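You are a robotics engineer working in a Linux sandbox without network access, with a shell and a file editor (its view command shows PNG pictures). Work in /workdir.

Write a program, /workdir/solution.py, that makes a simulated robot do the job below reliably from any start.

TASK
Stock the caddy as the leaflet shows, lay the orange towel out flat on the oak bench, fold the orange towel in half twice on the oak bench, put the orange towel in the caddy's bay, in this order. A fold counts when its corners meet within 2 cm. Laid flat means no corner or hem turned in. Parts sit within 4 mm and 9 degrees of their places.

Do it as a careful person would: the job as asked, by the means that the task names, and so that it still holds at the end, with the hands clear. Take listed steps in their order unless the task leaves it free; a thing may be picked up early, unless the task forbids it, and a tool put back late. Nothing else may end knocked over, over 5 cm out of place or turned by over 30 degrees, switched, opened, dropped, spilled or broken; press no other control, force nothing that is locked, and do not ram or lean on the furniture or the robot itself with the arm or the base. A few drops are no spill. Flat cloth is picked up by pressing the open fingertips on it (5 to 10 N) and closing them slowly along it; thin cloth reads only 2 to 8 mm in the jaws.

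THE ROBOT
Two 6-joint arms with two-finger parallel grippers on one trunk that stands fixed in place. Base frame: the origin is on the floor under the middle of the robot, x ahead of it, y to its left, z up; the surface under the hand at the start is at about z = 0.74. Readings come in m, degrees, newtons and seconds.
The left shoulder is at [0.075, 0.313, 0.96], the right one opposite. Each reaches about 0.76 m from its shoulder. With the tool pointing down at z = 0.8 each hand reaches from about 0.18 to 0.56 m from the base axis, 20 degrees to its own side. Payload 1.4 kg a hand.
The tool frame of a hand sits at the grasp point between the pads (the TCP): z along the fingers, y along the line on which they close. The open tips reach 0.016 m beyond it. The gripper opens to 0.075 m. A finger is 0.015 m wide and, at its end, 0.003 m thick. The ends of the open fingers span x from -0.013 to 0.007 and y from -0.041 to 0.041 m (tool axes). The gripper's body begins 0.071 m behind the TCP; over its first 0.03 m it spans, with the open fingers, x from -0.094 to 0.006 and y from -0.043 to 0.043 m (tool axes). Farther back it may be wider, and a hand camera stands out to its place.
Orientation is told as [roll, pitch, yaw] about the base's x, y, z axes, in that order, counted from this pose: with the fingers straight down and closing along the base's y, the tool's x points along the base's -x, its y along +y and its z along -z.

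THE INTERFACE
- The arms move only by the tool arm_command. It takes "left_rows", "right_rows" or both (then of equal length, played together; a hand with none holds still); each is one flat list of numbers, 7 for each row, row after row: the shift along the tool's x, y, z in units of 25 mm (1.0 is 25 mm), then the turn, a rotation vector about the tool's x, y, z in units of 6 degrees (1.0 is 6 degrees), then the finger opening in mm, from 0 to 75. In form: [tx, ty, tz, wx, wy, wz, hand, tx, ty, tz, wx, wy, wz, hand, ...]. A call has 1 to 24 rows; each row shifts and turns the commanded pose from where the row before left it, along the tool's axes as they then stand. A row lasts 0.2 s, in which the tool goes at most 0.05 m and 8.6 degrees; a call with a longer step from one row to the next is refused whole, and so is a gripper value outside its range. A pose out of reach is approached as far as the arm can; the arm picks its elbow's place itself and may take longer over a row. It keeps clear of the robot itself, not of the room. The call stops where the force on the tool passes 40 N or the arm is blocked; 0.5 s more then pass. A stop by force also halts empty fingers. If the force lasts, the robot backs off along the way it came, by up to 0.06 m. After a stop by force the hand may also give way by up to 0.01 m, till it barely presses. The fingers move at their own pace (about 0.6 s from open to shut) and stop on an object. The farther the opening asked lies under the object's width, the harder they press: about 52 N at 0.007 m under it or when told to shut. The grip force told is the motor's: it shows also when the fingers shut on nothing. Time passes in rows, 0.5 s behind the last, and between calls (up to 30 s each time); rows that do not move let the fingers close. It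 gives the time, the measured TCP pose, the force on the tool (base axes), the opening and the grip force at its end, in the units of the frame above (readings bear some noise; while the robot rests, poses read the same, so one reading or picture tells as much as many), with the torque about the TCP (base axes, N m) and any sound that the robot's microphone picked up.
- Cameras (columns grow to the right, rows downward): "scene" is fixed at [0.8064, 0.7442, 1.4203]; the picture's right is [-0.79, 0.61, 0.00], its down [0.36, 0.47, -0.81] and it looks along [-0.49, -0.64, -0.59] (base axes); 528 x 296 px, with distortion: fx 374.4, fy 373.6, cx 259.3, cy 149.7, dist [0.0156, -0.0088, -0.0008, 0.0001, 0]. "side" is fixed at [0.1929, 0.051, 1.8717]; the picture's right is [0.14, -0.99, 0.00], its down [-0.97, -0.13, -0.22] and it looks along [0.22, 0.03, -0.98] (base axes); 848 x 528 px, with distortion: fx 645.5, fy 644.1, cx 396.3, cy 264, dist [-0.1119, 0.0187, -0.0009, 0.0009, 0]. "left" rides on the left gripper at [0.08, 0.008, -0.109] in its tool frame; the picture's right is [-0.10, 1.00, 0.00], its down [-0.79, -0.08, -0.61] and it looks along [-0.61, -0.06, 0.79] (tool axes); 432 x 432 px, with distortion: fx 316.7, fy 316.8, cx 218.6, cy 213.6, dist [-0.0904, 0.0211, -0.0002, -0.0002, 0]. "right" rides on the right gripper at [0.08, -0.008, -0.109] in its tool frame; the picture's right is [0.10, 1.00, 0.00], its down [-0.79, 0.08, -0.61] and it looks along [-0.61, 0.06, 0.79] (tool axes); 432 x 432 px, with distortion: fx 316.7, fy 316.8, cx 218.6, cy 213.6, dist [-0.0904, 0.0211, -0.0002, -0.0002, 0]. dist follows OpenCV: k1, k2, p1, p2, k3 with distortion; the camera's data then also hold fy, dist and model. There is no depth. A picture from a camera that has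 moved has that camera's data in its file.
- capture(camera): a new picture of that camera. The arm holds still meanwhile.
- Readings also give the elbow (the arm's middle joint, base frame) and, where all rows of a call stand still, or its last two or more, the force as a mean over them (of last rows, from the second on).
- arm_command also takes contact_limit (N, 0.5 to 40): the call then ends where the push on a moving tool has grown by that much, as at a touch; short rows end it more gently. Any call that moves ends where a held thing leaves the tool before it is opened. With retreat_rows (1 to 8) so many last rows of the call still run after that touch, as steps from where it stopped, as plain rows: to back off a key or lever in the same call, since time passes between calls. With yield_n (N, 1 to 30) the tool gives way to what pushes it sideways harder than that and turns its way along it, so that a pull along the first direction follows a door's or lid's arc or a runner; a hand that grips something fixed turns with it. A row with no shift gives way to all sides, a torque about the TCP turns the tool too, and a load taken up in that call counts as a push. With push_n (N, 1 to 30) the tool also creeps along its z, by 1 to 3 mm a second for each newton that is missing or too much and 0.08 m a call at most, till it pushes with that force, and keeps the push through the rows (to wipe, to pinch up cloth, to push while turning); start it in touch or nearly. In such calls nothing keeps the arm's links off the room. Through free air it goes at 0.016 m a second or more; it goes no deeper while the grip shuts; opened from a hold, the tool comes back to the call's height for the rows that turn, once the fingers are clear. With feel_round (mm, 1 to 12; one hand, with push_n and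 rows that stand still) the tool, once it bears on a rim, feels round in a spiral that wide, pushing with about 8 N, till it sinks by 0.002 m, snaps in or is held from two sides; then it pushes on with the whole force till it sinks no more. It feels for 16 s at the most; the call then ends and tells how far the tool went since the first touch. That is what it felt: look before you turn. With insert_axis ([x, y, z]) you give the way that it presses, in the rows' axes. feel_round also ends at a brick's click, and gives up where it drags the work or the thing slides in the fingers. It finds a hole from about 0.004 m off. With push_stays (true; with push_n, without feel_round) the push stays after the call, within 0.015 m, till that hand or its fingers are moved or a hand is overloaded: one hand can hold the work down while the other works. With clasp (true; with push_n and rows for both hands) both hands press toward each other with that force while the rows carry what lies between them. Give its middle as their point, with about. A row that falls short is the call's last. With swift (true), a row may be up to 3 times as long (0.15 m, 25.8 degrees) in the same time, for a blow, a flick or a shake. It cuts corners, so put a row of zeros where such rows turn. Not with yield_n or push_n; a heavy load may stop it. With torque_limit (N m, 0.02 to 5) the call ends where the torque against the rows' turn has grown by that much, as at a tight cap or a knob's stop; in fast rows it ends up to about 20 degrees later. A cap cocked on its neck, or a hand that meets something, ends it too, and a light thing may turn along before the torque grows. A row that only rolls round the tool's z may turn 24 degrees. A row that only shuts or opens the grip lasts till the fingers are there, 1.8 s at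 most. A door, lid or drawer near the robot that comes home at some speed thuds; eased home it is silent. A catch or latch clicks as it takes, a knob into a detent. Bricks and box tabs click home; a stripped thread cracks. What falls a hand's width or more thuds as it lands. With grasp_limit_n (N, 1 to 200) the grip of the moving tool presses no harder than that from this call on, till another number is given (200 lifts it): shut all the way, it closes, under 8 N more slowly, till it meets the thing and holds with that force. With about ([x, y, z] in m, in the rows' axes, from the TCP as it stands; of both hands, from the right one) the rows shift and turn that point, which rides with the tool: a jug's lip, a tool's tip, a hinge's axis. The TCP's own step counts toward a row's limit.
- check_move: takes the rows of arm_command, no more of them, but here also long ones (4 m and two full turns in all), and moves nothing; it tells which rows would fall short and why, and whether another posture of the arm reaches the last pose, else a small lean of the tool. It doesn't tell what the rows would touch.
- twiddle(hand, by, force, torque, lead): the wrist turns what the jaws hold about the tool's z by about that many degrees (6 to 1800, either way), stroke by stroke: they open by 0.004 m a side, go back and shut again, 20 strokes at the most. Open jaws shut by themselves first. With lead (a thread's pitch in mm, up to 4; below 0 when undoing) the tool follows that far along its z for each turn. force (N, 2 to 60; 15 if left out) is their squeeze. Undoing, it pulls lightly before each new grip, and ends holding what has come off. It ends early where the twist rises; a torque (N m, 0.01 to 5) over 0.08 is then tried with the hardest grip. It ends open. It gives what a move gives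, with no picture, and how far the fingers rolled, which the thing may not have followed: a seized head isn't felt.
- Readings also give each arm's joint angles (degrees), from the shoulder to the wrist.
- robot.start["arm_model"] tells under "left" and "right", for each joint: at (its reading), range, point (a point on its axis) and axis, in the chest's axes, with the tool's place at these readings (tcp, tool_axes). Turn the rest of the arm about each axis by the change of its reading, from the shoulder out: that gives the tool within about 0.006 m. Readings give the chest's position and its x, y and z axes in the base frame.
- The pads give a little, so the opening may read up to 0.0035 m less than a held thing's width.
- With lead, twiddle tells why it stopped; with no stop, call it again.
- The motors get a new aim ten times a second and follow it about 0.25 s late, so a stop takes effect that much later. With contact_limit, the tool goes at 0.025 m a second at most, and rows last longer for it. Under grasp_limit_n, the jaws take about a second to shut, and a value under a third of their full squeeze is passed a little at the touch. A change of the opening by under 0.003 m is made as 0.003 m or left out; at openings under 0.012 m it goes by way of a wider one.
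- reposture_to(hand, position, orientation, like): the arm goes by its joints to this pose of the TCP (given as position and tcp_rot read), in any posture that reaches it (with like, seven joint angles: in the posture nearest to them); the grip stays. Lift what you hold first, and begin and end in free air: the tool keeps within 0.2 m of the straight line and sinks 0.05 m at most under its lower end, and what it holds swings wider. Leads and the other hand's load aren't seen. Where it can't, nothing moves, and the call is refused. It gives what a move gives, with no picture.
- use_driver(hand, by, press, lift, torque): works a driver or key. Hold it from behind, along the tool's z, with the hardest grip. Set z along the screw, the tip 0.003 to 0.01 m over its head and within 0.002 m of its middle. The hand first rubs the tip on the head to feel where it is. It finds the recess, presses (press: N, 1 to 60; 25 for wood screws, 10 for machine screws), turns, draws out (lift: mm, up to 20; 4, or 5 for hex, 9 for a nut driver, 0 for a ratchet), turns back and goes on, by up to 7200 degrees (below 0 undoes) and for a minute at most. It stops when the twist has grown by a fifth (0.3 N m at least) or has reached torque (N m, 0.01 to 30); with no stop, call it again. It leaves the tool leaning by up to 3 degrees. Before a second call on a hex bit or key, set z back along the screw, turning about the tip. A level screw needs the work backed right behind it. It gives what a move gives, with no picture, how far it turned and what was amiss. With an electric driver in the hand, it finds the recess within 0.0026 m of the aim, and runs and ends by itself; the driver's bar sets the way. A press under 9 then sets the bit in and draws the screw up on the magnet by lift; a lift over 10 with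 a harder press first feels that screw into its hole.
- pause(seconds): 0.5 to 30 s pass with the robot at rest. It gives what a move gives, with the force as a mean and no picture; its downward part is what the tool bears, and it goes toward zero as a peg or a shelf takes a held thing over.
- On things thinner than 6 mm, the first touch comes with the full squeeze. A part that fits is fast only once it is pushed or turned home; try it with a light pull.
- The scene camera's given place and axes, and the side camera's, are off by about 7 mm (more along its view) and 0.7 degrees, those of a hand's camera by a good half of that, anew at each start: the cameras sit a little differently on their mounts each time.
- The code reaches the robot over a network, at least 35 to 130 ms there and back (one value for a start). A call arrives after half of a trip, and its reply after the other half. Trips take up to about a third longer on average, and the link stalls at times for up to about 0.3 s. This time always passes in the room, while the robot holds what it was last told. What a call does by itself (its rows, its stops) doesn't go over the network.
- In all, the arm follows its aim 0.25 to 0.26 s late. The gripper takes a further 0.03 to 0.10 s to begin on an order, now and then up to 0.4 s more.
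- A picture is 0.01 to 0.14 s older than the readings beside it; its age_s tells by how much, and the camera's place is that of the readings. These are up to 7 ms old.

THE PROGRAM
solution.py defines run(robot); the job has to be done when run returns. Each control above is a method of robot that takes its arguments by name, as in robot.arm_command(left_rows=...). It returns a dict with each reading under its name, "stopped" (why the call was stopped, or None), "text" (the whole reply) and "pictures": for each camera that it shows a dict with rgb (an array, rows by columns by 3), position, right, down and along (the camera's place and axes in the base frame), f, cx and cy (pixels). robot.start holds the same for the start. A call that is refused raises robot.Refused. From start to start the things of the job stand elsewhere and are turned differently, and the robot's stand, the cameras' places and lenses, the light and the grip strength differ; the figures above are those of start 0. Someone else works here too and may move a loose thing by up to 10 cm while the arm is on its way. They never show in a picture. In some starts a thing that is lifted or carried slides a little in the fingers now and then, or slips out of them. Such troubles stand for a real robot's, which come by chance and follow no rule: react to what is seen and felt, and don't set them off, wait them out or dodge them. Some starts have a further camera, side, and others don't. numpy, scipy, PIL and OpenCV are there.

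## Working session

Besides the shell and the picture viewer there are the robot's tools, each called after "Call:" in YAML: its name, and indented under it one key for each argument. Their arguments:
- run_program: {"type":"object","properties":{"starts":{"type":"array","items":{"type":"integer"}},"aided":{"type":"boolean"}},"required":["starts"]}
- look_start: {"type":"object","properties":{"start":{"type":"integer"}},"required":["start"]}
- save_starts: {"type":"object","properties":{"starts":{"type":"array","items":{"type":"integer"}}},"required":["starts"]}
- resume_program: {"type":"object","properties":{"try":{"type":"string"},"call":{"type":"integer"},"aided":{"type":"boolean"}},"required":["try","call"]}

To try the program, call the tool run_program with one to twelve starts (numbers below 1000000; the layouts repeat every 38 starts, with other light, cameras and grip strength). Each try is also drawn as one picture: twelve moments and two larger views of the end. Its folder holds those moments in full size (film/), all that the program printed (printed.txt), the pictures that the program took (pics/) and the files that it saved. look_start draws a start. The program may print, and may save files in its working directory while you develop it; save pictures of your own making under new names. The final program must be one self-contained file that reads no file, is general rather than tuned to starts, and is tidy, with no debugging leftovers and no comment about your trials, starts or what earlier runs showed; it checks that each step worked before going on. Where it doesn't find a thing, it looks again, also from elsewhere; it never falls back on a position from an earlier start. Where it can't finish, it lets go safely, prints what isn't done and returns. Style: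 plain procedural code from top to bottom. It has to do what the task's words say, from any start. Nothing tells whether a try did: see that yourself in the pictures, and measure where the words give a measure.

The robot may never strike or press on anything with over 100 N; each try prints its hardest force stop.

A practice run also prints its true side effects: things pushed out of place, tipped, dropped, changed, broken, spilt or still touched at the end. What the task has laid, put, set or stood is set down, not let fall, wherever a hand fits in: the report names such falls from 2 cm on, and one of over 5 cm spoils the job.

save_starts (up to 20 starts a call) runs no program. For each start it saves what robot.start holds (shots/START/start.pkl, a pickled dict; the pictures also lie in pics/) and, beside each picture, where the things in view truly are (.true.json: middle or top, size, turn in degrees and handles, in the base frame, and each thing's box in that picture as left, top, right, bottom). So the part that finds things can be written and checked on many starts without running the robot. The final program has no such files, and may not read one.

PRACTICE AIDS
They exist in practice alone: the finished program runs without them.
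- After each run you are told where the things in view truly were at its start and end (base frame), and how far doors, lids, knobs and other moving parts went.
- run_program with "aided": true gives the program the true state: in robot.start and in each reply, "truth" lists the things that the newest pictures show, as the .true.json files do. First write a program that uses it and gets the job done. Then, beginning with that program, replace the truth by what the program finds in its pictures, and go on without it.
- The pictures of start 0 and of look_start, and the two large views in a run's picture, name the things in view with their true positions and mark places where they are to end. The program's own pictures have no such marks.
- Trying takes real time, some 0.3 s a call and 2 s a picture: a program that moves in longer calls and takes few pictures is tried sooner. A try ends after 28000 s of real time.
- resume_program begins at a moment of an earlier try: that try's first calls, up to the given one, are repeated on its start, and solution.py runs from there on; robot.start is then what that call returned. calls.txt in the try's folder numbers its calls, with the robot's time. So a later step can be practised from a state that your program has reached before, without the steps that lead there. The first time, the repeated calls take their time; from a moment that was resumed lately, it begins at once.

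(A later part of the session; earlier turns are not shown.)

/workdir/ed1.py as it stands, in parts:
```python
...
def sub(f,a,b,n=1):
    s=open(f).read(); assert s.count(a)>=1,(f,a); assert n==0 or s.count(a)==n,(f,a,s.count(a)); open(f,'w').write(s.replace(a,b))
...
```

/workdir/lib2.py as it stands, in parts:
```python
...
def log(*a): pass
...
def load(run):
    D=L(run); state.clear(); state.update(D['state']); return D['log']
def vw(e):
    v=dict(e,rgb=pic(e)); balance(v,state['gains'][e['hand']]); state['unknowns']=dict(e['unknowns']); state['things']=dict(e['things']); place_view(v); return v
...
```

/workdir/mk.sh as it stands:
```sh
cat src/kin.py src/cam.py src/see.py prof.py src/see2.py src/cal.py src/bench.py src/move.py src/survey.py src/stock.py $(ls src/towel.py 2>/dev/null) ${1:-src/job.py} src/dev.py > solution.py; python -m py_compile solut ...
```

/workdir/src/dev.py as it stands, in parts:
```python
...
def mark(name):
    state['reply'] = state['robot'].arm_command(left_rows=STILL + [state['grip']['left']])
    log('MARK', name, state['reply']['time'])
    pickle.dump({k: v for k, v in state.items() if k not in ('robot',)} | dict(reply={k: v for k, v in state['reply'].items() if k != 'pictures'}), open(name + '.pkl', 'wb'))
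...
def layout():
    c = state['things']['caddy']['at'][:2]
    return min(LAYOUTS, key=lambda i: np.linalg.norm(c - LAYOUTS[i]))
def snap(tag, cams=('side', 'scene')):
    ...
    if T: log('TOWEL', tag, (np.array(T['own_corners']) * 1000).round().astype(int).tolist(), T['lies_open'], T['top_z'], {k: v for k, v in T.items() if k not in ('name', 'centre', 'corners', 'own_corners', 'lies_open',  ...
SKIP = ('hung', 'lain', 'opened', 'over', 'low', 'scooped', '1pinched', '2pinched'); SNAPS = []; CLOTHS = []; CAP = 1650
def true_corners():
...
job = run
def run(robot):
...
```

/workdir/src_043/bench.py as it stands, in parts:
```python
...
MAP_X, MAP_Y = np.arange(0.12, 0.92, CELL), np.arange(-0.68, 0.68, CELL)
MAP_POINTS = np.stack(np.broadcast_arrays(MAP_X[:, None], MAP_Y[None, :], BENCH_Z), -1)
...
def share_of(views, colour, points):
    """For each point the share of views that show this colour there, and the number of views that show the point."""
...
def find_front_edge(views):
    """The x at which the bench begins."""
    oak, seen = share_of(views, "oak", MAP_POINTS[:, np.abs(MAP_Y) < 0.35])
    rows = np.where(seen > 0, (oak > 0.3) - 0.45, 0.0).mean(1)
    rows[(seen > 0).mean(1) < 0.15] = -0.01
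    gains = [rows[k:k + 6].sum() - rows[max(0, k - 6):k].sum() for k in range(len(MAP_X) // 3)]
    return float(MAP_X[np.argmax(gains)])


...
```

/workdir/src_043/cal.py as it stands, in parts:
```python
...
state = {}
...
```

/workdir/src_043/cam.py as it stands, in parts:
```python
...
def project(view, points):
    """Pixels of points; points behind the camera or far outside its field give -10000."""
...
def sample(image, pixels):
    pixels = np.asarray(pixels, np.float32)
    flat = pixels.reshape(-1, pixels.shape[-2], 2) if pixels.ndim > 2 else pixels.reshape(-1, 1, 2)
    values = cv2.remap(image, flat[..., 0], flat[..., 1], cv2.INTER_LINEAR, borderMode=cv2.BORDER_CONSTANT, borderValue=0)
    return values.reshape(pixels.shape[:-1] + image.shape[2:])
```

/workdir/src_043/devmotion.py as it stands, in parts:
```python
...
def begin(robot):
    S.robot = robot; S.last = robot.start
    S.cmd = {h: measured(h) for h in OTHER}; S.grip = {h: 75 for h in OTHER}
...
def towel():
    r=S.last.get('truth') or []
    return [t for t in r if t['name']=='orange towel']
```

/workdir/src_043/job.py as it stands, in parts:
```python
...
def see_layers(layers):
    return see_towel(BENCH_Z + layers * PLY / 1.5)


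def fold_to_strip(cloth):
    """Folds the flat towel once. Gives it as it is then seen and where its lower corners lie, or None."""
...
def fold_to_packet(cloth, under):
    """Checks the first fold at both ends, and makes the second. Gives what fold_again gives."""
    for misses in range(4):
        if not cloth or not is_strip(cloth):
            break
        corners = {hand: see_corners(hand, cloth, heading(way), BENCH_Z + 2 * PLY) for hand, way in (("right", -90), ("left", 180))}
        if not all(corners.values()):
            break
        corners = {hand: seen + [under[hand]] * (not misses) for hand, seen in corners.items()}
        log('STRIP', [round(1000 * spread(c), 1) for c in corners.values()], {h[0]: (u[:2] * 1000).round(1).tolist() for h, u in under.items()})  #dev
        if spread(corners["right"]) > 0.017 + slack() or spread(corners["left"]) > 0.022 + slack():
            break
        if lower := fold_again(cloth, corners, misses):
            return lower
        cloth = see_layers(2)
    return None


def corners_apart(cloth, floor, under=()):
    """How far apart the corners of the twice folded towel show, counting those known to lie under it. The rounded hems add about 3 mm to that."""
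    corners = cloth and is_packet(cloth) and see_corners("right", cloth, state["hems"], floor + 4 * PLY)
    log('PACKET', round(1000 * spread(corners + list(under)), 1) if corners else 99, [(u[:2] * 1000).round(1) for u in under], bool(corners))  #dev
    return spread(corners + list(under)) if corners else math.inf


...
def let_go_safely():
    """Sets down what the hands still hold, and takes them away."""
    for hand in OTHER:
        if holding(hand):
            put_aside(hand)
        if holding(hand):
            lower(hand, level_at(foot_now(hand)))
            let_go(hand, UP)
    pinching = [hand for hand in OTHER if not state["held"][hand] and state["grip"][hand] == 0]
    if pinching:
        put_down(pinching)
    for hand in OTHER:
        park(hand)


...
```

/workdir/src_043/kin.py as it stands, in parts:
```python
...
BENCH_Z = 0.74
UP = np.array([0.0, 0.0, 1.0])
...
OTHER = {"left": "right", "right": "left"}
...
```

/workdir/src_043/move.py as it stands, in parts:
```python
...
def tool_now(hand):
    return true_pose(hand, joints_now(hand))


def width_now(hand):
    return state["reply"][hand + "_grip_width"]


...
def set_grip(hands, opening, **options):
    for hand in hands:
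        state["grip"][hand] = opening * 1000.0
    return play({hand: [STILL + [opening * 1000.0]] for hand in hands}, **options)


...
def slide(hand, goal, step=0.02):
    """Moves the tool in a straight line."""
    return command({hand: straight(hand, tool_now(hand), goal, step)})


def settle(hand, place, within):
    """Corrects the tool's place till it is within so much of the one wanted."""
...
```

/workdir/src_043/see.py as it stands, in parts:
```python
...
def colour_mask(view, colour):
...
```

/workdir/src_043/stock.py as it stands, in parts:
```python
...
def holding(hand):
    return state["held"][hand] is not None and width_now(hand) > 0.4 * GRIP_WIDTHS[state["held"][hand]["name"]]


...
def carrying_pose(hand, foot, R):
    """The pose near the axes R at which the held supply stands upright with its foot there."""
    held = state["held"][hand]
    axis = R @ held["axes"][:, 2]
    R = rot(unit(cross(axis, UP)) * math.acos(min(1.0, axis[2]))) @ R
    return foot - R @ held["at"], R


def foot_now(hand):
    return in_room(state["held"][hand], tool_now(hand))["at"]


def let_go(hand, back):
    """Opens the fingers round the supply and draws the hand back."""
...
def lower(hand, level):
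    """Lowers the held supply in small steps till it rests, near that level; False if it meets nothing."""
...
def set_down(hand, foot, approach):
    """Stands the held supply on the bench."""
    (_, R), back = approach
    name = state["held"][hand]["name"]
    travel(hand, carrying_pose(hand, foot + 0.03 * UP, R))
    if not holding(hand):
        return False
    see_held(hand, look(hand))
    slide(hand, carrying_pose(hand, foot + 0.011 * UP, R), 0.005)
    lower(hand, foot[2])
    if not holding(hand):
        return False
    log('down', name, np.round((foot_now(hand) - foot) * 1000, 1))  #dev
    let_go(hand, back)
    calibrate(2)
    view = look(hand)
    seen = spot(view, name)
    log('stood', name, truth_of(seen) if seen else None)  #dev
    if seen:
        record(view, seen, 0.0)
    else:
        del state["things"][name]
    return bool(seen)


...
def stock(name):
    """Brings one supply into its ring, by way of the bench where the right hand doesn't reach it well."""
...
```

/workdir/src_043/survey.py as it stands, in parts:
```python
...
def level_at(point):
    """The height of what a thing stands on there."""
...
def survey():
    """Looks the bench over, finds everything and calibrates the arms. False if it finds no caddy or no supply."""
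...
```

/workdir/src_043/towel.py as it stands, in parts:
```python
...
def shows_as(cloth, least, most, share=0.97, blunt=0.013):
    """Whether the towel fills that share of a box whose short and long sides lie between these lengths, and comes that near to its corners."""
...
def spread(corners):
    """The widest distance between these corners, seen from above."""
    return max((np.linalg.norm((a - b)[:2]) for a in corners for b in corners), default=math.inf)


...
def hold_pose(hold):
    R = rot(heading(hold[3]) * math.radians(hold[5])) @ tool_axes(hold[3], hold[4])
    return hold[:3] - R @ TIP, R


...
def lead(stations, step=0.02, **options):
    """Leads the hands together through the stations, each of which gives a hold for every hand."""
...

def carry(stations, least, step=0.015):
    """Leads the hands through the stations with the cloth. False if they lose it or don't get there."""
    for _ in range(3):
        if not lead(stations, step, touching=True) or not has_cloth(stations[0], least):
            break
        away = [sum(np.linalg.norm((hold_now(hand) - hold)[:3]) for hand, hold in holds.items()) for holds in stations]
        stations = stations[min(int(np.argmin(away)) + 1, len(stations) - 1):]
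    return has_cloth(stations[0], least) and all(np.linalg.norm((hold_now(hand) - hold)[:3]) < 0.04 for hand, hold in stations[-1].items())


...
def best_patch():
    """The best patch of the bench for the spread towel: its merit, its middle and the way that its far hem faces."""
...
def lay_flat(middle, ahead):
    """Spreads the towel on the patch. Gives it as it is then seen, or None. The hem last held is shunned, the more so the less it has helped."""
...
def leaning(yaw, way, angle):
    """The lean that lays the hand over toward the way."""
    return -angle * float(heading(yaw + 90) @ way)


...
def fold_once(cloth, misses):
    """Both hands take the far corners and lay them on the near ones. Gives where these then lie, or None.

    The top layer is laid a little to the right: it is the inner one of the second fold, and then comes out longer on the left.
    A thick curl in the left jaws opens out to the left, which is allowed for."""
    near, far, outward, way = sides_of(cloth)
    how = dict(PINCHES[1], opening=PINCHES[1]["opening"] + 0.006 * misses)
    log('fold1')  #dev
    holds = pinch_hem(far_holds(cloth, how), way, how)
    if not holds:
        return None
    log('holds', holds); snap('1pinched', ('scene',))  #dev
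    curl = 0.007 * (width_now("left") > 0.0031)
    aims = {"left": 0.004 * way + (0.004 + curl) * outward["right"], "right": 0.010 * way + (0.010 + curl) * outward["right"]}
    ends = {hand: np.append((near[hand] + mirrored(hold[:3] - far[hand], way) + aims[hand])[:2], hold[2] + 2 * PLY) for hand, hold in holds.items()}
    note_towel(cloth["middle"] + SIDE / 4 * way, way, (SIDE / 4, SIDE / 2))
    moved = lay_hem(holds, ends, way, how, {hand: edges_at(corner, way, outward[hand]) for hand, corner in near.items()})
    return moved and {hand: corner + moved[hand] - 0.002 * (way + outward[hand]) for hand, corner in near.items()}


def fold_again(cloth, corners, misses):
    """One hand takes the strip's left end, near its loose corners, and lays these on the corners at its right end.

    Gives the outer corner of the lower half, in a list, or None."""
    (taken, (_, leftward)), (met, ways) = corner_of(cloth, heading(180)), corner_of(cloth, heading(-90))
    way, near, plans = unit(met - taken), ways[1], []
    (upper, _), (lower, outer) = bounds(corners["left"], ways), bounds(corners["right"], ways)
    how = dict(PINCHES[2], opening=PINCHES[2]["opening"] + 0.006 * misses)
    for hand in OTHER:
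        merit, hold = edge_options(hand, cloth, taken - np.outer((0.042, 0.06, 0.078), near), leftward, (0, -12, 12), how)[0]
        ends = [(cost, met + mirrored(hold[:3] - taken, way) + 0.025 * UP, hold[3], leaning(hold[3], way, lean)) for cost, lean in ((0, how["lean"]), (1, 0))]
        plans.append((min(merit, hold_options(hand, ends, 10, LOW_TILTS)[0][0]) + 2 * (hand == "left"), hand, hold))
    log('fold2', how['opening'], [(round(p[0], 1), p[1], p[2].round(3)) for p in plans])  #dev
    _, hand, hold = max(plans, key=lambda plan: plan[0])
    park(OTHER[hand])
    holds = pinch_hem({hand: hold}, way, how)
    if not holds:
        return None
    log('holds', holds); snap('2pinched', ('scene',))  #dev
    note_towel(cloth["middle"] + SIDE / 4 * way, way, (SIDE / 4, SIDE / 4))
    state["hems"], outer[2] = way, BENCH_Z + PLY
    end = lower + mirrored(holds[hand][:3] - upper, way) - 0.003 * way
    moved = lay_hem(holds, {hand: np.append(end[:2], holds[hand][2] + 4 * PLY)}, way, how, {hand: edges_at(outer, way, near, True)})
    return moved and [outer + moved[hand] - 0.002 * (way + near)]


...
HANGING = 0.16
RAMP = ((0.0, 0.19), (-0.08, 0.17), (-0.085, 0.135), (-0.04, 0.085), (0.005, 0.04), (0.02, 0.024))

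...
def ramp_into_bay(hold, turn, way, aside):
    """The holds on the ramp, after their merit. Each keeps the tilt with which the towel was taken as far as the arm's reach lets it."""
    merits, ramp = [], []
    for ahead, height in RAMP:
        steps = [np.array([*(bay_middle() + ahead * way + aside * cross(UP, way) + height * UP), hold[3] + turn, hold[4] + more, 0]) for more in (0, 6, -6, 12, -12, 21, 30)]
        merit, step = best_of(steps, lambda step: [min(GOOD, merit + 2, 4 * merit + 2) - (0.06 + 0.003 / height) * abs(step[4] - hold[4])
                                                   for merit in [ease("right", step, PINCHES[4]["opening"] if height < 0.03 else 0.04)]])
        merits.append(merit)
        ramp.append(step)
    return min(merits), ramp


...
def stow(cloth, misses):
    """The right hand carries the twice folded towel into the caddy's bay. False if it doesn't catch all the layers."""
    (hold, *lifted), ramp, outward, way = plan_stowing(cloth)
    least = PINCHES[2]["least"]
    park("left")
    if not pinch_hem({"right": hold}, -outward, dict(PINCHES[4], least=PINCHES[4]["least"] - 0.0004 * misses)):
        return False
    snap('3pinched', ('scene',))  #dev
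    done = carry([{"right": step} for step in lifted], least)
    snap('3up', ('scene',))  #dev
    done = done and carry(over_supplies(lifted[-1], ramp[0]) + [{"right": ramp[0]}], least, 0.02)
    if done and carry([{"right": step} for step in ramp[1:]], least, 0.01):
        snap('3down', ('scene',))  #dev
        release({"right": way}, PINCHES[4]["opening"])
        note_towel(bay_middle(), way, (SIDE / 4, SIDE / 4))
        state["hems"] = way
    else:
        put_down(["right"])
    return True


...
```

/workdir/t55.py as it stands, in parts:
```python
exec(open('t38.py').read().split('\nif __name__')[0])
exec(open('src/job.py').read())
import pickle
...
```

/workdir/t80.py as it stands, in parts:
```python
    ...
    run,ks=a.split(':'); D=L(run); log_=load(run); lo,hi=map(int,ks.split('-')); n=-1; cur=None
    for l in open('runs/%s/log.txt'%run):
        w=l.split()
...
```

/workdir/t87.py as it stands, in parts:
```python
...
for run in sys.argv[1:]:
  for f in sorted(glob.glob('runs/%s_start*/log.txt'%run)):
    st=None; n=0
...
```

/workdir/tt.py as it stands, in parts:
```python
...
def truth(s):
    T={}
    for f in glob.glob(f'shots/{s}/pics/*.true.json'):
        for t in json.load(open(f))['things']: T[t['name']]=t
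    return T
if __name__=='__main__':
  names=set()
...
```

```bash
cd /workdir && cat src/survey.py
```

```text
# ---------------------------------------------------------------- finding things

STEPS = [("yellow", "white", "red", "blue"), ("pink", "purple", "green")]
SUPPLIES = STEPS[0] + STEPS[1]
# Places (x, y to the hand's own side, z, yaw to that side, tilt) from which the two hands look over the bench.
OUTLOOKS = [(0.27, 0.34, 0.98, 5, 0), (0.43, 0.33, 0.98, 0, 10), (0.42, 0.16, 0.97, -15, 10), (0.27, 0.17, 0.99, -25, -5)]
MORE_OUTLOOKS = [(0.25, 0.42, 0.98, 30, 0), (0.4, 0.44, 0.98, 15, 15), (0.33, 0.25, 0.98, -60, -10), (0.33, 0.3, 0.98, 60, -10)]


def hole_of(name, caddy=None):
    caddy = caddy or state["things"]["caddy"]
    return caddy["at"] + caddy["axes"] @ [RINGS[name][0], RINGS[name][1], 0]


def level_at(point):
    """The height of what a thing stands on there."""
    for name, half, level in (("tray", TRAY_HALF, TRAY_FLOOR), ("caddy", CADDY_HALF, CADDY_FLOOR)):
        thing = state["things"].get(name)
        if thing and (np.abs((point - thing["at"]) @ thing["axes"])[:2] < half).all():
            return level
    return BENCH_Z if "tray" in state["things"] else TRAY_FLOOR


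def is_ring(view, thing):
    """Whether what looks like this supply is only its ring on the caddy."""
    if "caddy" not in state["things"]:
        return False
    spots = on_level(view, project(view, thing["at"] + UP * np.array([[0.02], [0.04], [0.06]])), CADDY_TOP)
    return np.linalg.norm(spots - hole_of(thing["name"]), axis=1).min() < 0.035


def spot(view, name, slack=0.3, anywhere=True):
    """The caddy or a standing supply as this view shows it: where it was known to be, else anywhere."""
    others = [thing for thing in state["things"].values() if thing["name"] in PROFILES]
    known, seen = state["things"].get(name), None
    if known and name == "caddy":
        seen = fit_thing(view, known, freedom(0.01, 0.003 * slack, slack, 3), others, (9, 6, 3, 2.5, 2))
        seen = seen if seen and seen["match"] > 0.55 and len(seen["edges"][0]) >= 40 else None
    elif known:
        seen = fit_thing(view, known, freedom(0.01, 0.002 * slack, slack, 0), others)
        seen = seen if seen and seen["match"] > 0.5 and seen["whole"] > 0.2 and fill_of(view, seen) > 0.25 else None
    if seen or not anywhere:
        return seen
    if name == "caddy":
        return find_caddy(view, others, slack)
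    seen = find_standing(view, name, level_at(known["at"]) if known else TRAY_FLOOR, others, slack)
    if seen and abs(level_at(seen["at"]) - seen["at"][2]) > 0.0015 and slack < 1:
        seen = find_standing(view, name, level_at(seen["at"]), others, slack)
    return seen if seen and not is_ring(view, seen) and abs(seen["at"][1]) < 0.6 else None


def upright(seen):
    """The thing as it must truly stand: level, on what is under it."""
    name = seen["name"]
    return {"name": name, "at": np.array([*seen["at"][:2], CADDY_TOP if name == "caddy" else level_at(seen["at"])]),
            "axes": rot(UP * math.radians(bearing(seen["axes"][:, 0]))) if name == "caddy" else np.eye(3)}


def record(view, seen, within=0.005):
    """Keeps a sighting for the calibration. A thing seen away from its known place has been moved."""
    known = state["things"].get(seen["name"])
    if known is None or np.linalg.norm((known["at"] - seen["at"])[:2]) > within or abs(wrap(bearing(known["axes"][:, 0]) - bearing(seen["axes"][:, 0]))) > 300 * within:
        known = state["things"][seen["name"]] = upright(seen)
    state["sightings"].append({"view": {key: view[key] for key in ("hand", "joints", "K")} if "light" not in view else view["light"], "thing": known, "edges": seen["edges"]})
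    view["light"] = state["sightings"][-1]["view"]
    place_stocked()


def place_stocked():
    for name in state["stocked"]:
        state["things"][name] = {"name": name, "at": hole_of(name) - (CADDY_TOP - CADDY_FLOOR) * UP, "axes": np.eye(3), "sunk to": CADDY_TOP}


def update(view):
    """Notes where things stand that this view shows away from their known places."""
    for name in ("caddy",) + SUPPLIES:
        known = state["things"].get(name)
        if name in state["stocked"] or any(held and held["name"] == name for held in state["held"].values()):
            continue
        seen = spot(view, name)
        if not seen or seen["match"] < 0.62 or seen["whole"] < 0.3:
            continue
        if known is None or np.linalg.norm((seen["at"] - known["at"])[:2]) > max(0.012, 0.12 * np.linalg.norm(seen["at"] - view["t"]) ** 2):
            log('UPDATE', name, truth_of(seen), known and np.round(known['at'], 3))  #dev
            record(view, seen)


def look_over(outlooks):
    """Both hands look from these places, together."""
    pictures = []
    for x, y, z, yaw, tilt in outlooks:
        goals = {hand: read_joints(hand, np.array([x, side * y, z]), tool_axes(side * yaw, tilt)) for hand, side in (("left", 1), ("right", -1))}
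        count = max(len(by_joints(hand, joints_now(hand), goal, 0.04)) for hand, goal in goals.items())
        command({hand: list(np.linspace(joints_now(hand), goal, count + 1)[1:]) for hand, goal in goals.items()})
        pictures += [look(hand) for hand in goals]
    return pictures


def first_sightings(views):
    """Finds each thing where most of the views agree that it is, before the arms are calibrated."""
    state["sightings"] = []
    for name in ("caddy",) + SUPPLIES:
        state["things"].pop(name, None)
        found = [(view, seen) for view in views for seen in [spot(view, name, state["slack"])] if seen]
        groups = [[(view, seen) for view, seen in found if np.linalg.norm((seen["at"] - middle["at"])[:2]) < 0.015 * state["slack"]] for _, middle in found]
        for view, seen in max(groups, key=lambda group: sum(seen["whole"] for _, seen in group), default=[]):
            record(view, seen, 1.0)
    calibrate()
    for view in views:
        place_view(view)


def survey():
    """Looks the bench over, finds everything and calibrates the arms. False if it finds no caddy or no supply."""
    views = look_over(OUTLOOKS)
    for hand in OTHER:
        state["gains"][hand] = oak_gains([view["rgb"] for view in views if view["hand"] == hand])
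    for view in views:
        balance(view, state["gains"][view["hand"]])
    for outlook in [None] + MORE_OUTLOOKS:
        views += look_over([outlook]) if outlook else []
        for hand in OTHER:
            tips = find_fingertips([view for view in views if view["hand"] == hand])
            if tips is not None:
                state["tips"][hand] = tips
        calibrate()
        for view in views:
            place_view(view)
        first_sightings(views)
        if len(state["tips"]) == 2 and "caddy" in state["things"] and sum(name in state["things"] for name in SUPPLIES) >= 5:
            break
    if "caddy" not in state["things"] or not any(name in state["things"] for name in SUPPLIES):
        return False
    note_fixtures(views)
    state["slack"], state["berth"] = 1.5, 0.045
    park("right")
    middle = np.median([state["things"][name]["at"] for name in SUPPLIES if name in state["things"]], axis=0) + 0.04 * UP
    views += [look_at("left", middle, *way) for way in ((-70, 0, 0.33), (0, 0, 0.3), (70, 0, 0.33), (0, 30, 0.36))]
    park("left")
    rings = np.mean([hole_of(name) for name in SUPPLIES], axis=0)
    views += [look_at("right", rings, *way) for way in ((-65, 0, 0.25), (0, 35, 0.27), (65, 0, 0.25), (0, 0, 0.24))]
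    park("right")
    views = [view for view in views if view]
    for hand in OTHER:
        tips = find_fingertips([view for view in views if view["hand"] == hand])
        state["tips"][hand] = state["tips"][hand] if tips is None else tips
    first_sightings(views)
    note_fixtures(views)
    state["sightings"] = []
    for name in SUPPLIES:
        if name in state["things"]:
            state["things"][name] = upright(state["things"][name])
    for view in views:
        for name in ("caddy",) + SUPPLIES:
            seen = spot(view, name, 0.5, False)
            if seen:
                record(view, seen, 0.015)
    calibrate()
    for view in views:
        place_view(view)
    note_fixtures(views)
    state["berth"] = 0.025
    return True


def note_fixtures(views):
    """Finds the leaflet, the tray, the bench's front edge and the heap of the towel."""
    supplies = [state["things"][name]["at"] for name in SUPPLIES if name in state["things"]]
    for name, thing in (("leaflet", find_leaflet(views)), ("tray", find_tray(views, np.median(supplies, axis=0)))):
        if thing:
            state["things"][name] = dict(thing, name=name)
    state["front"] = find_front_edge(views)
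    state["left end"] = find_left_end(views, state["front"])
    note_heap(views)


def towel_mask(views):
    orange = ndimage.binary_opening(share_of(views, "orange", MAP_POINTS + 0.003 * UP)[0] > 0.4, iterations=2)
    labels, count = ndimage.label(ndimage.binary_closing(orange, iterations=2))
    return ndimage.binary_fill_holes(labels == 1 + np.argmax(np.bincount(labels.ravel())[1:])) if count else None


def note_heap(views):
    mask = towel_mask(views)
    if mask is not None:
        (x, y), size, turn = cv2.minAreaRect((MAP_POINTS[mask][:, :2] * 1000).astype(np.float32))
        state["things"]["towel"] = {"name": "towel", "at": np.array([x / 1000, y / 1000, BENCH_Z]), "axes": rot(UP * math.radians(turn)),
                                    "half": np.array(size) / 2000, "top": BENCH_Z + 0.055}


def begin(robot):
    state.clear()
    state.update(robot=robot, reply=robot.start, things={}, sightings=[], tips={}, mount={}, slack=4.0, berth=0.06,
                 unknowns={hand: np.zeros(UNKNOWNS) for hand in OTHER}, gains={hand: np.ones(3) for hand in OTHER},
                 way={hand: np.zeros(6) for hand in OTHER}, loose={hand: np.zeros(6) for hand in OTHER}, touches={hand: [] for hand in OTHER},
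                 stocked=[], refused={hand: [] for hand in OTHER}, grip={hand: 75.0 for hand in OTHER}, held={hand: None for hand in OTHER})
    state["aim"] = {hand: read_pose(hand) for hand in OTHER}
    for hand, (p, R) in state["aim"].items():
        camera = view_of(robot.start["pictures"][hand])
        state["mount"][hand] = (camera["t"] - p) @ R, R.T @ camera["R"]
```

```bash
cd /workdir && cat tt.py | head -40; ls runs | sed 's/_.*//' | uniq -c | tail -22; nproc; sed -n 22,48p src/see.py; cat > t88.py <<'EOF'
import sys,glob,re
from multiprocessing import Pool
exec(open('lib2.py').read())
import tt
def new_front(views, k=0.72):
    points = MAP_POINTS[:, np.abs(MAP_Y) < 0.35]
    hits=seen=0
    for view in views:
        pixels=project(view,points); clear=sample(view['clear'],pixels)>0.99
        oak=colour_mask(view,'oak'); val=view['hsv'][...,2]
        lvl=np.percentile(val[oak>0],75) if oak.sum()>200 else 255
        hits=hits+clear*sample((oak*(val>k*lvl)).astype(np.float32),pixels); seen=seen+clear
    oak=hits/np.maximum(seen,1)
    rows = np.where(seen > 0, (oak > 0.3) - 0.45, 0.0).mean(1)
    rows[(seen > 0).mean(1) < 0.15] = -0.01
    gains = [rows[k:k + 6].sum() - rows[max(0, k - 6):k].sum() for k in range(len(MAP_X) // 3)]
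    return float(MAP_X[np.argmax(gains)]), max(gains)
def one(run):
    try:
        LOG=load(run); s=int(run.split('start')[1])
        n=int(re.search(r'#(\d+) survey',open('runs/%s/log.txt'%run).read()).group(1))
        fin=state['unknowns']; th=dict(state['things'])
        views=[vw(dict(e,unknowns=LOG[n]['unknowns'])) for e in LOG[:n]]
        T=tt.truth(s%38)
        b=[t for t in (T.values() if isinstance(T,dict) else T) if 'bench' in t['name']][0]
        tf=(b.get('top') or b.get('centre'))[0]-0.39
        return run,s%38,round(tf,3),round(find_front_edge(views)-tf,3),[np.round(np.array(new_front(views,k))-[tf,0],3).tolist() for k in (0.6,0.72,0.82)]
    except Exception as e: return run,repr(e)
if __name__=='__main__':
    runs=[r[5:] for a in sys.argv[1:] for r in sorted(glob.glob('runs/%s_start*'%a))]
    for r in Pool(4).imap(one,runs): print(*r)
EOF
timeout 100 python t88.py 043
```

```text
import json,glob,numpy as np
def truth(s):
    T={}
    for f in glob.glob(f'shots/{s}/pics/*.true.json'):
        for t in json.load(open(f))['things']: T[t['name']]=t
    return T
if __name__=='__main__':
  names=set()
  for s in range(40):
    T=truth(s); names|=set(T)
    c=T['grey cleaning caddy'];t=T['beige supplies tray'];w=T['orange towel'];b=T['oak bench'];y=T['yellow key brush']
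    print(s,'cad',c['centre'][:2],c['yaw'],'tray',t['centre'][:2],t['yaw'],'yel',y['centre'],'tow',w['centre'][:2],w['lies_open'],'bench',b['top'],'leaf',T.get('caddy leaflet',{}).get('centre'),len(T))
  print(names)
      1 022
      1 023
      1 024
      1 025
      1 026
      1 027
      1 028
      1 029
      1 030
      1 031
      1 032
      4 033
     12 034
     12 035
      1 036
      1 037
     12 038
      1 039
      3 040
     12 041
     12 042
     12 043
2
    return OAK_TINT / np.median(oak / oak[:, :1], axis=0)


def balance(view, gains):
    view["colour"] = cv2.GaussianBlur(view["rgb"].astype(np.float32), (0, 0), 0.6) * gains.astype(np.float32)
    view["hsv"] = cv2.cvtColor(view["colour"] / 255.0, cv2.COLOR_RGB2HSV) * np.float32([0.5, 255, 255])
    view["masks"] = {}


def towel_colour(view):
    """Where the picture shows the towel's orange, also with its sheen or overexposed. Oak in the shade comes near it."""
    red, green, blue = np.moveaxis(view["colour"] + 1, -1, 0)
    warm, deep = np.log(red / green), np.log(green / blue)
    least = np.where((view["rgb"][..., 0] > 232) & (deep > 0.47), 0.24, np.clip(0.17 + 0.45 * deep, 0.31, 0.47)) + np.interp(red, (70, 150), (0.14, 0))
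    return ((warm > least) & (warm < 0.5 + 0.6 * deep) & (warm < 1.05) & (deep > 0.16) & (red > 40)).astype(np.float32)


def colour_mask(view, colour):
    if colour == "orange" and colour not in view["masks"]:
        view["masks"][colour] = towel_colour(view)
    if colour not in view["masks"]:
        h0, h1, s0, s1, v0, v1 = COLOURS[colour]
        hue, saturation, value = np.moveaxis(view["hsv"], -1, 0)
        tinted = (hue >= h0) & (hue <= h1) if h0 < h1 else (hue >= h0) | (hue <= h1)
        mask = tinted & (saturation >= s0) & (saturation <= s1) & (value >= v0) & (np.minimum(value, 255) <= v1)
        view["masks"][colour] = mask.astype(np.float32)
    return view["masks"][colour]
043_start266 0 0.217 -0.009 [[-0.005, 4.176], [-0.005, 4.519], [-0.001, 3.698]]
043_start269 3 0.167 -0.003 [[0.033, 1.13], [0.045, 2.313], [0.053, 2.258]]
043_start271 5 0.268 -0.012 [[-0.008, 5.594], [-0.008, 5.726], [-0.008, 5.377]]
043_start273 7 0.217 -0.005 [[-0.005, 5.16], [-0.005, 4.954], [0.007, 4.143]]
043_start274 8 0.167 -0.003 [[0.001, 3.54], [0.037, 2.988], [0.045, 3.216]]
043_start275 9 0.317 -0.097 [[-0.013, 4.577], [-0.013, 5.829], [-0.013, 5.491]]
043_start278 12 0.268 -0.06 [[-0.008, 5.531], [-0.008, 5.806], [-0.008, 5.491]]
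043_start282 16 0.217 -0.005 [[-0.005, 4.917], [-0.005, 4.54], [-0.001, 4.231]]
043_start288 22 0.268 -0.012 [[-0.012, 5.417], [-0.008, 5.617], [-0.008, 5.851]]
043_start292 26 0.217 -0.009 [[-0.005, 3.279], [-0.005, 3.936], [0.003, 3.581]]
043_start296 30 0.167 -0.007 [[0.009, 1.546], [0.037, 2.314], [0.053, 2.929]]
043_start303 37 0.317 -0.017 [[-0.013, 5.486], [-0.013, 5.794], [-0.009, 5.6]]
```

```bash
cd /workdir && sed -i 's/for k in (0.6,0.72,0.82)/for k in (0.55,0.62,0.68)/' t88.py && timeout 280 python t88.py 034 035 038 041 042 | awk '{print}' | sort -k3,3n | cut -c1-120
```

```text
034_start77 1 0.167 -0.007 [[-0.003, 4.093], [-0.003, 3.442], [0.021, 2.531]]
034_start79 3 0.167 -0.007 [[-0.003, 2.635], [0.001, 1.518], [0.037, 1.804]]
034_start82 6 0.167 -0.003 [[-0.003, 3.406], [-0.003, 2.983], [0.009, 2.536]]
034_start84 8 0.167 -0.003 [[-0.003, 3.465], [0.029, 2.262], [0.037, 3.664]]
034_start89 13 0.167 -0.007 [[-0.007, 3.979], [-0.007, 3.808], [-0.007, 3.596]]
035_start125 11 0.167 -0.007 [[-0.003, 2.55], [-0.003, 1.275], [0.033, 1.133]]
035_start144 30 0.167 -0.007 [[-0.007, 2.093], [-0.007, 1.951], [-0.003, 1.732]]
038_start153 1 0.167 -0.007 [[-0.007, 4.046], [-0.003, 3.578], [0.021, 3.153]]
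038_start155 3 0.167 -0.007 [[-0.003, 1.693], [0.037, 1.847], [0.045, 2.441]]
038_start160 8 0.167 0.001 [[0.001, 3.213], [0.037, 2.391], [0.045, 2.949]]
038_start165 13 0.167 -0.007 [[-0.007, 4.291], [-0.003, 4.143], [-0.003, 4.171]]
041_start191 1 0.167 -0.003 [[-0.003, 3.389], [0.009, 2.773], [0.029, 3.106]]
041_start193 3 0.167 -0.007 [[-0.007, 3.38], [-0.003, 3.098], [-0.003, 2.795]]
041_start198 8 0.167 -0.003 [[-0.003, 3.173], [0.033, 2.725], [0.041, 3.719]]
041_start203 13 0.167 -0.007 [[-0.003, 3.166], [0.001, 1.851], [0.037, 2.417]]
042_start229 1 0.167 -0.007 [[-0.003, 4.138], [-0.003, 3.647], [0.021, 2.258]]
042_start234 6 0.167 0.017 [[0.017, 2.279], [0.037, 2.897], [0.041, 3.897]]
042_start239 11 0.167 -0.007 [[-0.007, 3.143], [-0.003, 2.925], [-0.003, 1.822]]
042_start256 28 0.167 -0.003 [[-0.003, 2.781], [0.037, 2.393], [0.041, 2.886]]
034_start76 0 0.217 -0.009 [[-0.009, 3.793], [-0.005, 4.051], [-0.005, 4.274]]
034_start78 2 0.217 -0.009 [[-0.009, 3.558], [-0.005, 3.986], [-0.005, 4.157]]
034_start83 7 0.217 -0.005 [[-0.005, 5.44], [-0.005, 5.714], [-0.005, 5.56]]
034_start90 14 0.217 -0.005 [[-0.005, 3.281], [-0.005, 3.806], [-0.005, 3.823]]
035_start129 15 0.217 -0.005 [[-0.005, 4.803], [-0.005, 5.289], [-0.005, 5.015]]
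035_start130 16 0.217 -0.009 [[-0.009, 4.474], [-0.005, 4.367], [-0.005, 4.419]]
035_start133 19 0.217 -0.005 [[-0.005, 4.45], [-0.005, 5.045], [-0.005, 5.039]]
035_start137 23 0.217 -0.005 [[-0.005, 3.665], [-0.005, 4.431], [-0.005, 4.739]]
035_start138 24 0.217 -0.005 [[-0.005, 4.901], [-0.005, 4.816], [-0.005, 4.759]]
038_start152 0 0.217 -0.005 [[-0.005, 5.56], [-0.005, 5.566], [-0.005, 5.269]]
038_start154 2 0.217 -0.005 [[-0.005, 4.213], [-0.005, 4.551], [-0.005, 4.105]]
038_start168 16 0.217 -0.005 [[-0.005, 4.906], [-0.005, 4.906], [-0.005, 4.632]]
038_start176 24 0.217 -0.005 [[-0.005, 5.346], [-0.005, 5.163], [-0.005, 4.889]]
041_start190 0 0.217 -0.005 [[-0.005, 3.327], [-0.005, 3.561], [-0.005, 3.738]]
041_start192 2 0.217 -0.009 [[-0.005, 3.503], [-0.005, 3.76], [-0.005, 3.577]]
041_start206 16 0.217 -0.009 [[-0.009, 4.242], [-0.005, 4.327], [-0.005, 4.321]]
041_start214 24 0.217 -0.009 [[-0.009, 4.487], [-0.005, 4.55], [-0.005, 4.561]]
042_start230 2 0.217 -0.005 [[-0.005, 4.203], [-0.005, 4.283], [-0.005, 4.335]]
042_start242 14 0.217 -0.009 [[-0.009, 4.126], [-0.005, 4.162], [-0.005, 4.128]]
042_start247 19 0.217 -0.005 [[-0.005, 4.774], [-0.005, 4.889], [-0.005, 4.923]]
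042_start249 21 0.217 -0.009 [[-0.005, 3.719], [-0.005, 4.822], [-0.005, 4.965]]
034_start98 22 0.268 -0.012 [[-0.012, 4.823], [-0.012, 5.463], [-0.008, 5.686]]
035_start131 17 0.268 -0.052 [[-0.012, 3.223], [-0.008, 5.246], [-0.008, 5.691]]
035_start132 18 0.268 -0.012 [[-0.008, 5.789], [-0.008, 6.0], [-0.008, 5.971]]
035_start149 35 0.268 -0.012 [[-0.012, 5.543], [-0.008, 5.977], [-0.008, 5.983]]
038_start170 18 0.268 -0.012 [[-0.008, 5.114], [-0.008, 5.909], [-0.008, 5.943]]
038_start174 22 0.268 -0.012 [[-0.012, 5.291], [-0.012, 5.154], [-0.008, 5.709]]
041_start208 18 0.268 -0.012 [[-0.008, 5.097], [-0.008, 5.891], [-0.008, 5.949]]
041_start212 22 0.268 -0.012 [[-0.012, 5.789], [-0.008, 5.554], [-0.008, 5.731]]
042_start263 35 0.268 -0.012 [[-0.012, 5.383], [-0.008, 5.846], [-0.008, 5.897]]
034_start85 9 0.317 -0.013 [[-0.013, 4.56], [-0.013, 5.76], [-0.013, 5.84]]
034_start96 20 0.317 -0.013 [[-0.013, 5.903], [-0.013, 5.589], [-0.009, 5.383]]
035_start118 4 0.317 -0.017 [[-0.013, 3.52], [-0.013, 3.577], [-0.013, 3.257]]
035_start151 37 0.317 -0.013 [[-0.013, 5.537], [-0.013, 5.537], [-0.009, 5.486]]
038_start161 9 0.317 -0.013 [[-0.013, 4.669], [-0.013, 5.834], [-0.013, 5.891]]
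038_start172 20 0.317 -0.013 [[-0.013, 5.954], [-0.013, 5.914], [-0.013, 5.434]]
041_start199 9 0.317 -0.013 [[-0.013, 5.88], [-0.013, 5.829], [-0.009, 5.594]]
041_start210 20 0.317 -0.013 [[-0.013, 5.96], [-0.013, 5.971], [-0.013, 5.697]]
042_start232 4 0.317 -0.013 [[-0.013, 5.634], [-0.013, 5.623], [-0.009, 5.514]]
042_start237 9 0.317 -0.013 [[-0.013, 5.314], [-0.013, 5.966], [-0.013, 5.966]]
042_start265 37 0.317 -0.013 [[-0.013, 5.707], [-0.013, 5.558], [-0.009, 5.48]]
```

```bash
cd /workdir && grep -h " down [a-z]* \[" runs/0{34,35,38,41,42,43}_start*/log.txt | grep -v "left\|right" | sed 's/.*\[//; s/\]//' | awk '{print int($3+100.5)-100}' | sort -n | uniq -c | tr '\n' ';'; echo
cat > e44.py <<'EOF'
exec(open('ed1.py').read())
sub('src/bench.py','''    """The x at which the bench begins."""
    oak, seen = share_of(views, "oak", MAP_POINTS''','''    """The x at which the bench begins. A wooden floor is darker."""
    oak, seen = share_of(views, "bright oak", MAP_POINTS''',1)
sub('src/see.py','''    if colour not in view["masks"]:
        h0''','''    if colour == "bright oak" and colour not in view["masks"]:
        oak, value = colour_mask(view, "oak") > 0, view["hsv"][..., 2]
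        view["masks"][colour] = (oak & (value > 0.62 * np.percentile(np.append(value[oak], 255), 75))).astype(np.float32)
    if colour not in view["masks"]:
        h0''',1)
sub('src/stock.py','''    """Stands the held supply on the bench."""
    (_, R), back''','''    """Stands the held supply on the bench. Where it meets nothing, it is kept, and the bench is taken to begin farther on."""
    (_, R), back''',1)
sub('src/stock.py','''    lower(hand, foot[2])
    if not holding(hand):
        return False
''','''    if not lower(hand, foot[2]):
        if holding(hand):
            state["front"] = max(state["front"], min(foot[0] + 0.02, state["front"] + 0.1))
            slide(hand, carrying_pose(hand, foot + 0.04 * UP, R), 0.008)
        return False
''',1)
sub('src/job.py','''        if holding(hand):
            lower(hand, level_at(foot_now(hand)))
            let_go(hand, UP)''','''        if holding(hand) and lower(hand, level_at(foot_now(hand))):
            let_go(hand, UP)''',1)
sub('src/job.py','spread(corners["right"]) > 0.017','spread(corners["right"]) > 0.021',1)
sub('src/towel.py','(0.004 + curl) * outward["right"], "right": 0.010 * way + (0.010 + curl)','(0.006 + curl) * outward["right"], "right": 0.010 * way + (0.012 + curl)',1)
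sub('src/towel.py','- upper, way) - 0.003 * way','- upper, way) - 0.004 * way',1)
sub('src/towel.py','def carry(stations, least, step=0.015):','def carry(stations, least, step=0.015, touching=True):',1)
sub('src/towel.py','if not lead(stations, step, touching=True) or','if not lead(stations, step, touching=touching) or',1)
sub('src/towel.py','for step in lifted], least)','for step in lifted], least, touching=False)',1)
sub('src/towel.py','[{"right": ramp[0]}], least, 0.02)','[{"right": ramp[0]}], least, 0.02, False)',1)
sub('src/towel.py','''        snap('3down', ('scene',))  #dev
''','''        settle("right", hold_pose(ramp[-1])[0], 0.002)
        log('move', 'r', 0, '', np.round(tool_now('right')[0], 4), np.round((tool_now('right')[0] - hold_pose(ramp[-1])[0]) * 1000, 1), round(width_now('right') * 1000, 1))  #dev
        snap('3down', ('scene',))  #dev
''',1)
sub('src/towel.py','RAMP = ((0.0, 0.19), (-0.08, 0.17), (-0.085, 0.135), (-0.04, 0.085), (0.005, 0.04), (0.02, 0.024))',
 'RAMP = ((0.0, 0.19, 0), (-0.08, 0.17, 0), (-0.085, 0.135, 0), (-0.04, 0.085, 0), (0.005, 0.04, 0), (0.02, 0.024, 0))',1)
sub('src/towel.py','for ahead, height in RAMP:','for ahead, height, lean in RAMP:',1)
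sub('src/towel.py','hold[3] + turn, hold[4] + more, 0])','hold[3] + turn, hold[4] + more, leaning(hold[3] + turn, way, lean)])',1)
EOF
python e44.py
cat > src/exp_stow.py <<'EOF'
exec(open('/workdir/src/job.py').read()) if False else None
HEAD = RAMP[:4]
VARIANTS = {'A': RAMP, 'B': HEAD + ((0.005, 0.036, 0), (0.02, 0.014, 0)), 'C': HEAD + ((0.005, 0.038, 12), (0.02, 0.017, 20))}
def slack(): return 0.006
def bay_middle(): return state['bay']
def run(robot):
    global RAMP
    begin(robot)
    try:
        survey()
        log('survey', layout(), state.get('front'))
        set_grip(OTHER, 0.075, grasp_limit_n=200)
        merit, middle, ahead = best_patch()
        log('patch', merit, middle, ahead)
        state['bay'] = np.array([min(middle[0] - 0.04, 0.42), middle[1] - 0.06, BENCH_Z])
        k = layout()
        while state['reply']['time'] < 900:
            cloth = lay_flat(middle, ahead)
            mark('laid')
            strip = cloth and fold_to_strip(cloth)
            under = strip and fold_to_packet(*strip)
            cloth = under and see_layers(4)
            if cloth: corners_apart(cloth, BENCH_Z, under)
            misses = 0
            while cloth and shows_as(cloth, 0.135, 0.2, 0.93, 0.02) and state['reply']['time'] < 1150 and misses < 4:
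                name = 'ABC'[k % 3]; RAMP = VARIANTS[name]
                log('VARIANT', name)
                if stow(cloth, misses):
                    k += 1; misses = 0
                    snap('end', ('scene',))
                else: misses += 1
                cloth = see_layers(4)
                if cloth: corners_apart(cloth, BENCH_Z)
    except Exception: log(traceback.format_exc())
EOF
sed -i 1d src/exp_stow.py; cat src/job.py src/exp_stow.py > /tmp/exp_job.py; sed -i 's/CAP = 1650/CAP = 880/' src/dev.py; sh mk.sh /tmp/exp_job.py; python chk.py | head -2; cat t55.py | head -60; python t56.py 043 | cut -c1-230
```

```text
      1 -13;      1 -12;      1 -7;      1 -4;      2 -3;     10 -2;     88 -1;    150 0;    128 1;     59 2;     30 3;      5 4;      3 5;      2 6;      1 7;      2 8;      1 10;      1 26;
undefined []
unused []
exec(open('t38.py').read().split('\nif __name__')[0])
exec(open('src/job.py').read())
import pickle
SL=[];OUT=[];VAR=dict(stroke=0.03,trims=0)
def snap(*a): pass
def mark(n): pass
def extra(): return ''
def keep(*a): pass
def log(*a):
    if a[0]=='station':
        if 'stow' in OUT[-1] and a[2]['r'][2]>.95: OUT.append(' stow:%d,%d,%d'%(a[2]['r'][2]*1000,*a[2]['r'][3:5]))
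        SL.append(a[1])
        if a[1]<-2 and os.environ.get('V'): print('   ',OUT[-1],*a[1:])
    if a[0]=='far' and a[1]<0 and os.environ.get('V'): print('   ',a)
    if a[0] in('far',): OUT.append(' f1 %d'%round(a[1]))
    if a[0]=='fold2': OUT.append(' f2 '+'/'.join('%d'%round(p[0]) for p in a[2]))
    if a[0]=='stow': OUT.append(' stow %d yaw%d t%d/%d way%d'%(round(a[1]),a[2][3],a[2][4],a[4][4],bearing(a[3]))+str([int(t) for t in a[5]]))
    if a[0]=='trim': OUT.append(' trim '+'/'.join('%d'%round(p[0]) for p in a[-1]))
    if a[0]=='closed' and a[6]: OUT.append(' sc%d'%a[6])
    if a[0]=='straddle': OUT.append(' straddle %d t%d'%(a[1],a[2][4]))
    if a[0]=='open strip': OUT.append(' os %d'%a[1])
    if a[0]=='unfold': OUT.append(' uf '+'/'.join('%d'%round(p[0]) for p in a[1]))
    if a[0]=='shove': OUT.append(' SHOVE'+a[1][0])
    if a[0]=='travel' and state['held']['right']: OUT.append(' lift%d'%(a[2]*100))
    if a[0]=='travel' and a[3]<-0.004: OUT.append(' TR%s%d'%(a[1],a[3]*1000))
    if a[0] in('IN THE WAY','PUT DOWN','PINCH FAILED','draw out'): OUT.append(' '+a[0])
def true_corners(): return ''
def fake(middle,ahead,half):
    span=np.arange(-0.32,0.32,FINE); P=np.stack(np.broadcast_arrays(middle[0]+span[:,None],middle[1]+span[None,:],CLOTH_Z),-1)
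    m=((np.abs((P-middle)@ahead)<half[0]+.002)&(np.abs((P-middle)@cross(UP,ahead))<half[1]+.002)).astype(np.float32)
    g=globals(); old={k:g[k] for k in('project','sample','colour_mask','dark_lines')}
    g.update(project=lambda *a:0,sample=lambda im,p:im,colour_mask=lambda *a:m,dark_lines=lambda v:m*0)
    c=cloth_map([{'clear':m*0+1}],middle); g.update(old); return c
class Robot:
    def __init__(s):
        s.pose={h:(np.array([.29,SIDES[h]*.39,.97]),tool_axes(0)) for h in OTHER}; s.w={h:.075 for h in OTHER}; s.t=0; s.shut=.004; s.calls=0
    def reply(s):
        r={'stopped':None,'time':s.t,'text':''}
        for h,(p,R) in s.pose.items():
            p=p+max(0,.7415-true_pose(h,joints_for(h,p,R))[0][2]+.016)*UP
            r.update({h+'_position':p,h+'_tcp_rot':Rotation.from_matrix(R@TOOL_DOWN.T).as_euler('xyz',degrees=True),h+'_grip_width':s.w[h],h+'_contact_force':[0,0,0]})
        return r
    def arm_command(s,grasp_limit_n=None,**k):
        assert len({len(v) for v in k.values()})==1
        for name,rows in k.items():
            h=name[:-5]; rows=np.reshape(rows,(-1,7)); assert len(rows)<=24 and np.isfinite(rows).all()
            for r in rows:
                assert np.linalg.norm(r[:3])<=2 and np.linalg.norm(r[3:6])*6<=8.6 and 0<=r[6]<=75,r
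                p,R=s.pose[h]; s.pose[h]=p+R@r[:3]*.025,R@rot(np.radians(r[3:6]*6)); s.w[h]=max(s.shut,r[6]/1000)
        s.t+=len(rows)*.2+.7; s.calls+=1; return s.reply()
LAG=LAG*0
look=lambda h:None
edge_shift=lambda *a:0
see_tray=lambda:True
def slide_tray(g): state['things']['tray']['at']=g
def layout(): return S
def part(name):
    for h in OTHER: park(h)
    OUT.append('%s/%d'%(name,round(min(SL))) if SL else name); SL.clear()
for S in map(int,sys.argv[1:]):
266 0 @571 0.38 0.83 0.95 1.0 @858 F1(8,18) s[12,21] F2(25) p[31.9] |no| 0.27 DO 0.48 OS 0.92 0.94 0.98 0.98 @1464 F1(5,14) s[12,16] F2(12) p[15.0] Sh(12) p[17.5] END(35) p[33.6] |no|
269 3 @812 0.38 x 0.37 0.78 0.96 1.0 @1188 F1(3,19) s[17,31] |no| 0.51 OS x 0.97 1.0 @1507 F1(7,14) s[9,16] F2(18) p[19.0] END(20) p[21.1] |OK|
271 5 @594 0.38 0.75 1.0 x 0.98 0.94 1.0 @1094 F1(5,20) s[11,23] |no| 0.52 OS x 0.94 0.96 0.99 @1515 F1(4,18) s[4,19] F2(16) p[19.6] END(50) |no|
273 7 @753 0.4 0.93 0.87 0.8 x 0.79 0.93 x 0.93 1.0 @1397 F1(6,16) s[9,18] F2(18) p[15.0] x S(19) p[14.0] END(15) p[19.3] |OK|
274 8 @742 0.41 0.91 0.93 1.0 @1060 F1(12,20) s[18,23] |no| 0.53 OS 0.99 @1262 F1(11,15) s[18,14] |no| 0.52 OS th th 0.64 0.92
275 9 
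278 12 @593 0.44 0.88 0.97 @793 F1(10,15) s[17,20] |no| 0.53 OS x 0.94 x 0.95 0.9 x 0.91 0.98 @1339 F1(11,15) s[17,18] |no| 0.51 OS 0.92 x 0.91
282 16 @806 0.37 0.9 0.97 1.0 @1090 F1(10,17) s[13,19] F2(18) p[21.3] |no| 0.28 DO 0.44 OS th x x 0.99 @1519 x F1(300,309) x F1(307,307) F1(3,20) s[11,21] F2(20) p[99.0] |no|
288 22 @594 0.38 x 0.38 0.61 1.0 x 0.99 0.99 @1048 F1(3,21) s[20,24] |no| 0.51 OS 0.95 1.0 @1364 F1(4,34) |no| 0.52 OS x 0.94 x
292 26 @610 0.41 0.7 0.92 0.95 0.97 @1030 F1(2,10) s[8,11] F2(21) p[25.5] |no| 0.27 DO 0.5 OS x 1.0 @1403 F1(11,15) s[9,14] F2(14) p[17.6] END(27) p[99.0] |no| 0.27 DO
296 30 @577 0.4 0.71 0.89 1.0 @914 F1(3,31) s[17,35] |no| 0.52 OS x 0.95 1.0 @1243 F1(9,12) s[4,14] F2(21) p[26.3] |no| 0.28 DO 0.3 0.36
303 37 @667 0.4 0.89 x 0.88 1.0 @968 F1(11,15) |no| 0.52 OS x 0.86 x 0.84 0.86 x 0.84 0.93 0.94
```

```bash
cd /workdir && timeout 100 python t55.py 12 | cut -c1-400; tail -32 solution.py | head -5; grep -n "^def run" solution.py; cp -r src src_044
```

```text
12 f0.27 (0.441  0.04   0) r41 lay0/5 lay-180/5 324 f1 5/6 lk1 lk1 f2 8/2/6 lk1 hem6 stow 12 yaw0 t12/12 way-90[12, 12, 12, 12, 12, 12] sc32/6 lk1 draw out/4 PUT DOWN 16s
def save():
    pickle.dump(dict(log=LOG, snaps=SNAPS, cloths=CLOTHS, state={k: v for k, v in state.items() if k not in ('robot', 'reply')}), open('log.pkl', 'wb'))
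def mark(name):
    state['reply'] = state['robot'].arm_command(left_rows=STILL + [state['grip']['left']])
    log('MARK', name, state['reply']['time'])
2810:def run(robot):
2825:def run(robot):
2908:def run(robot):
```

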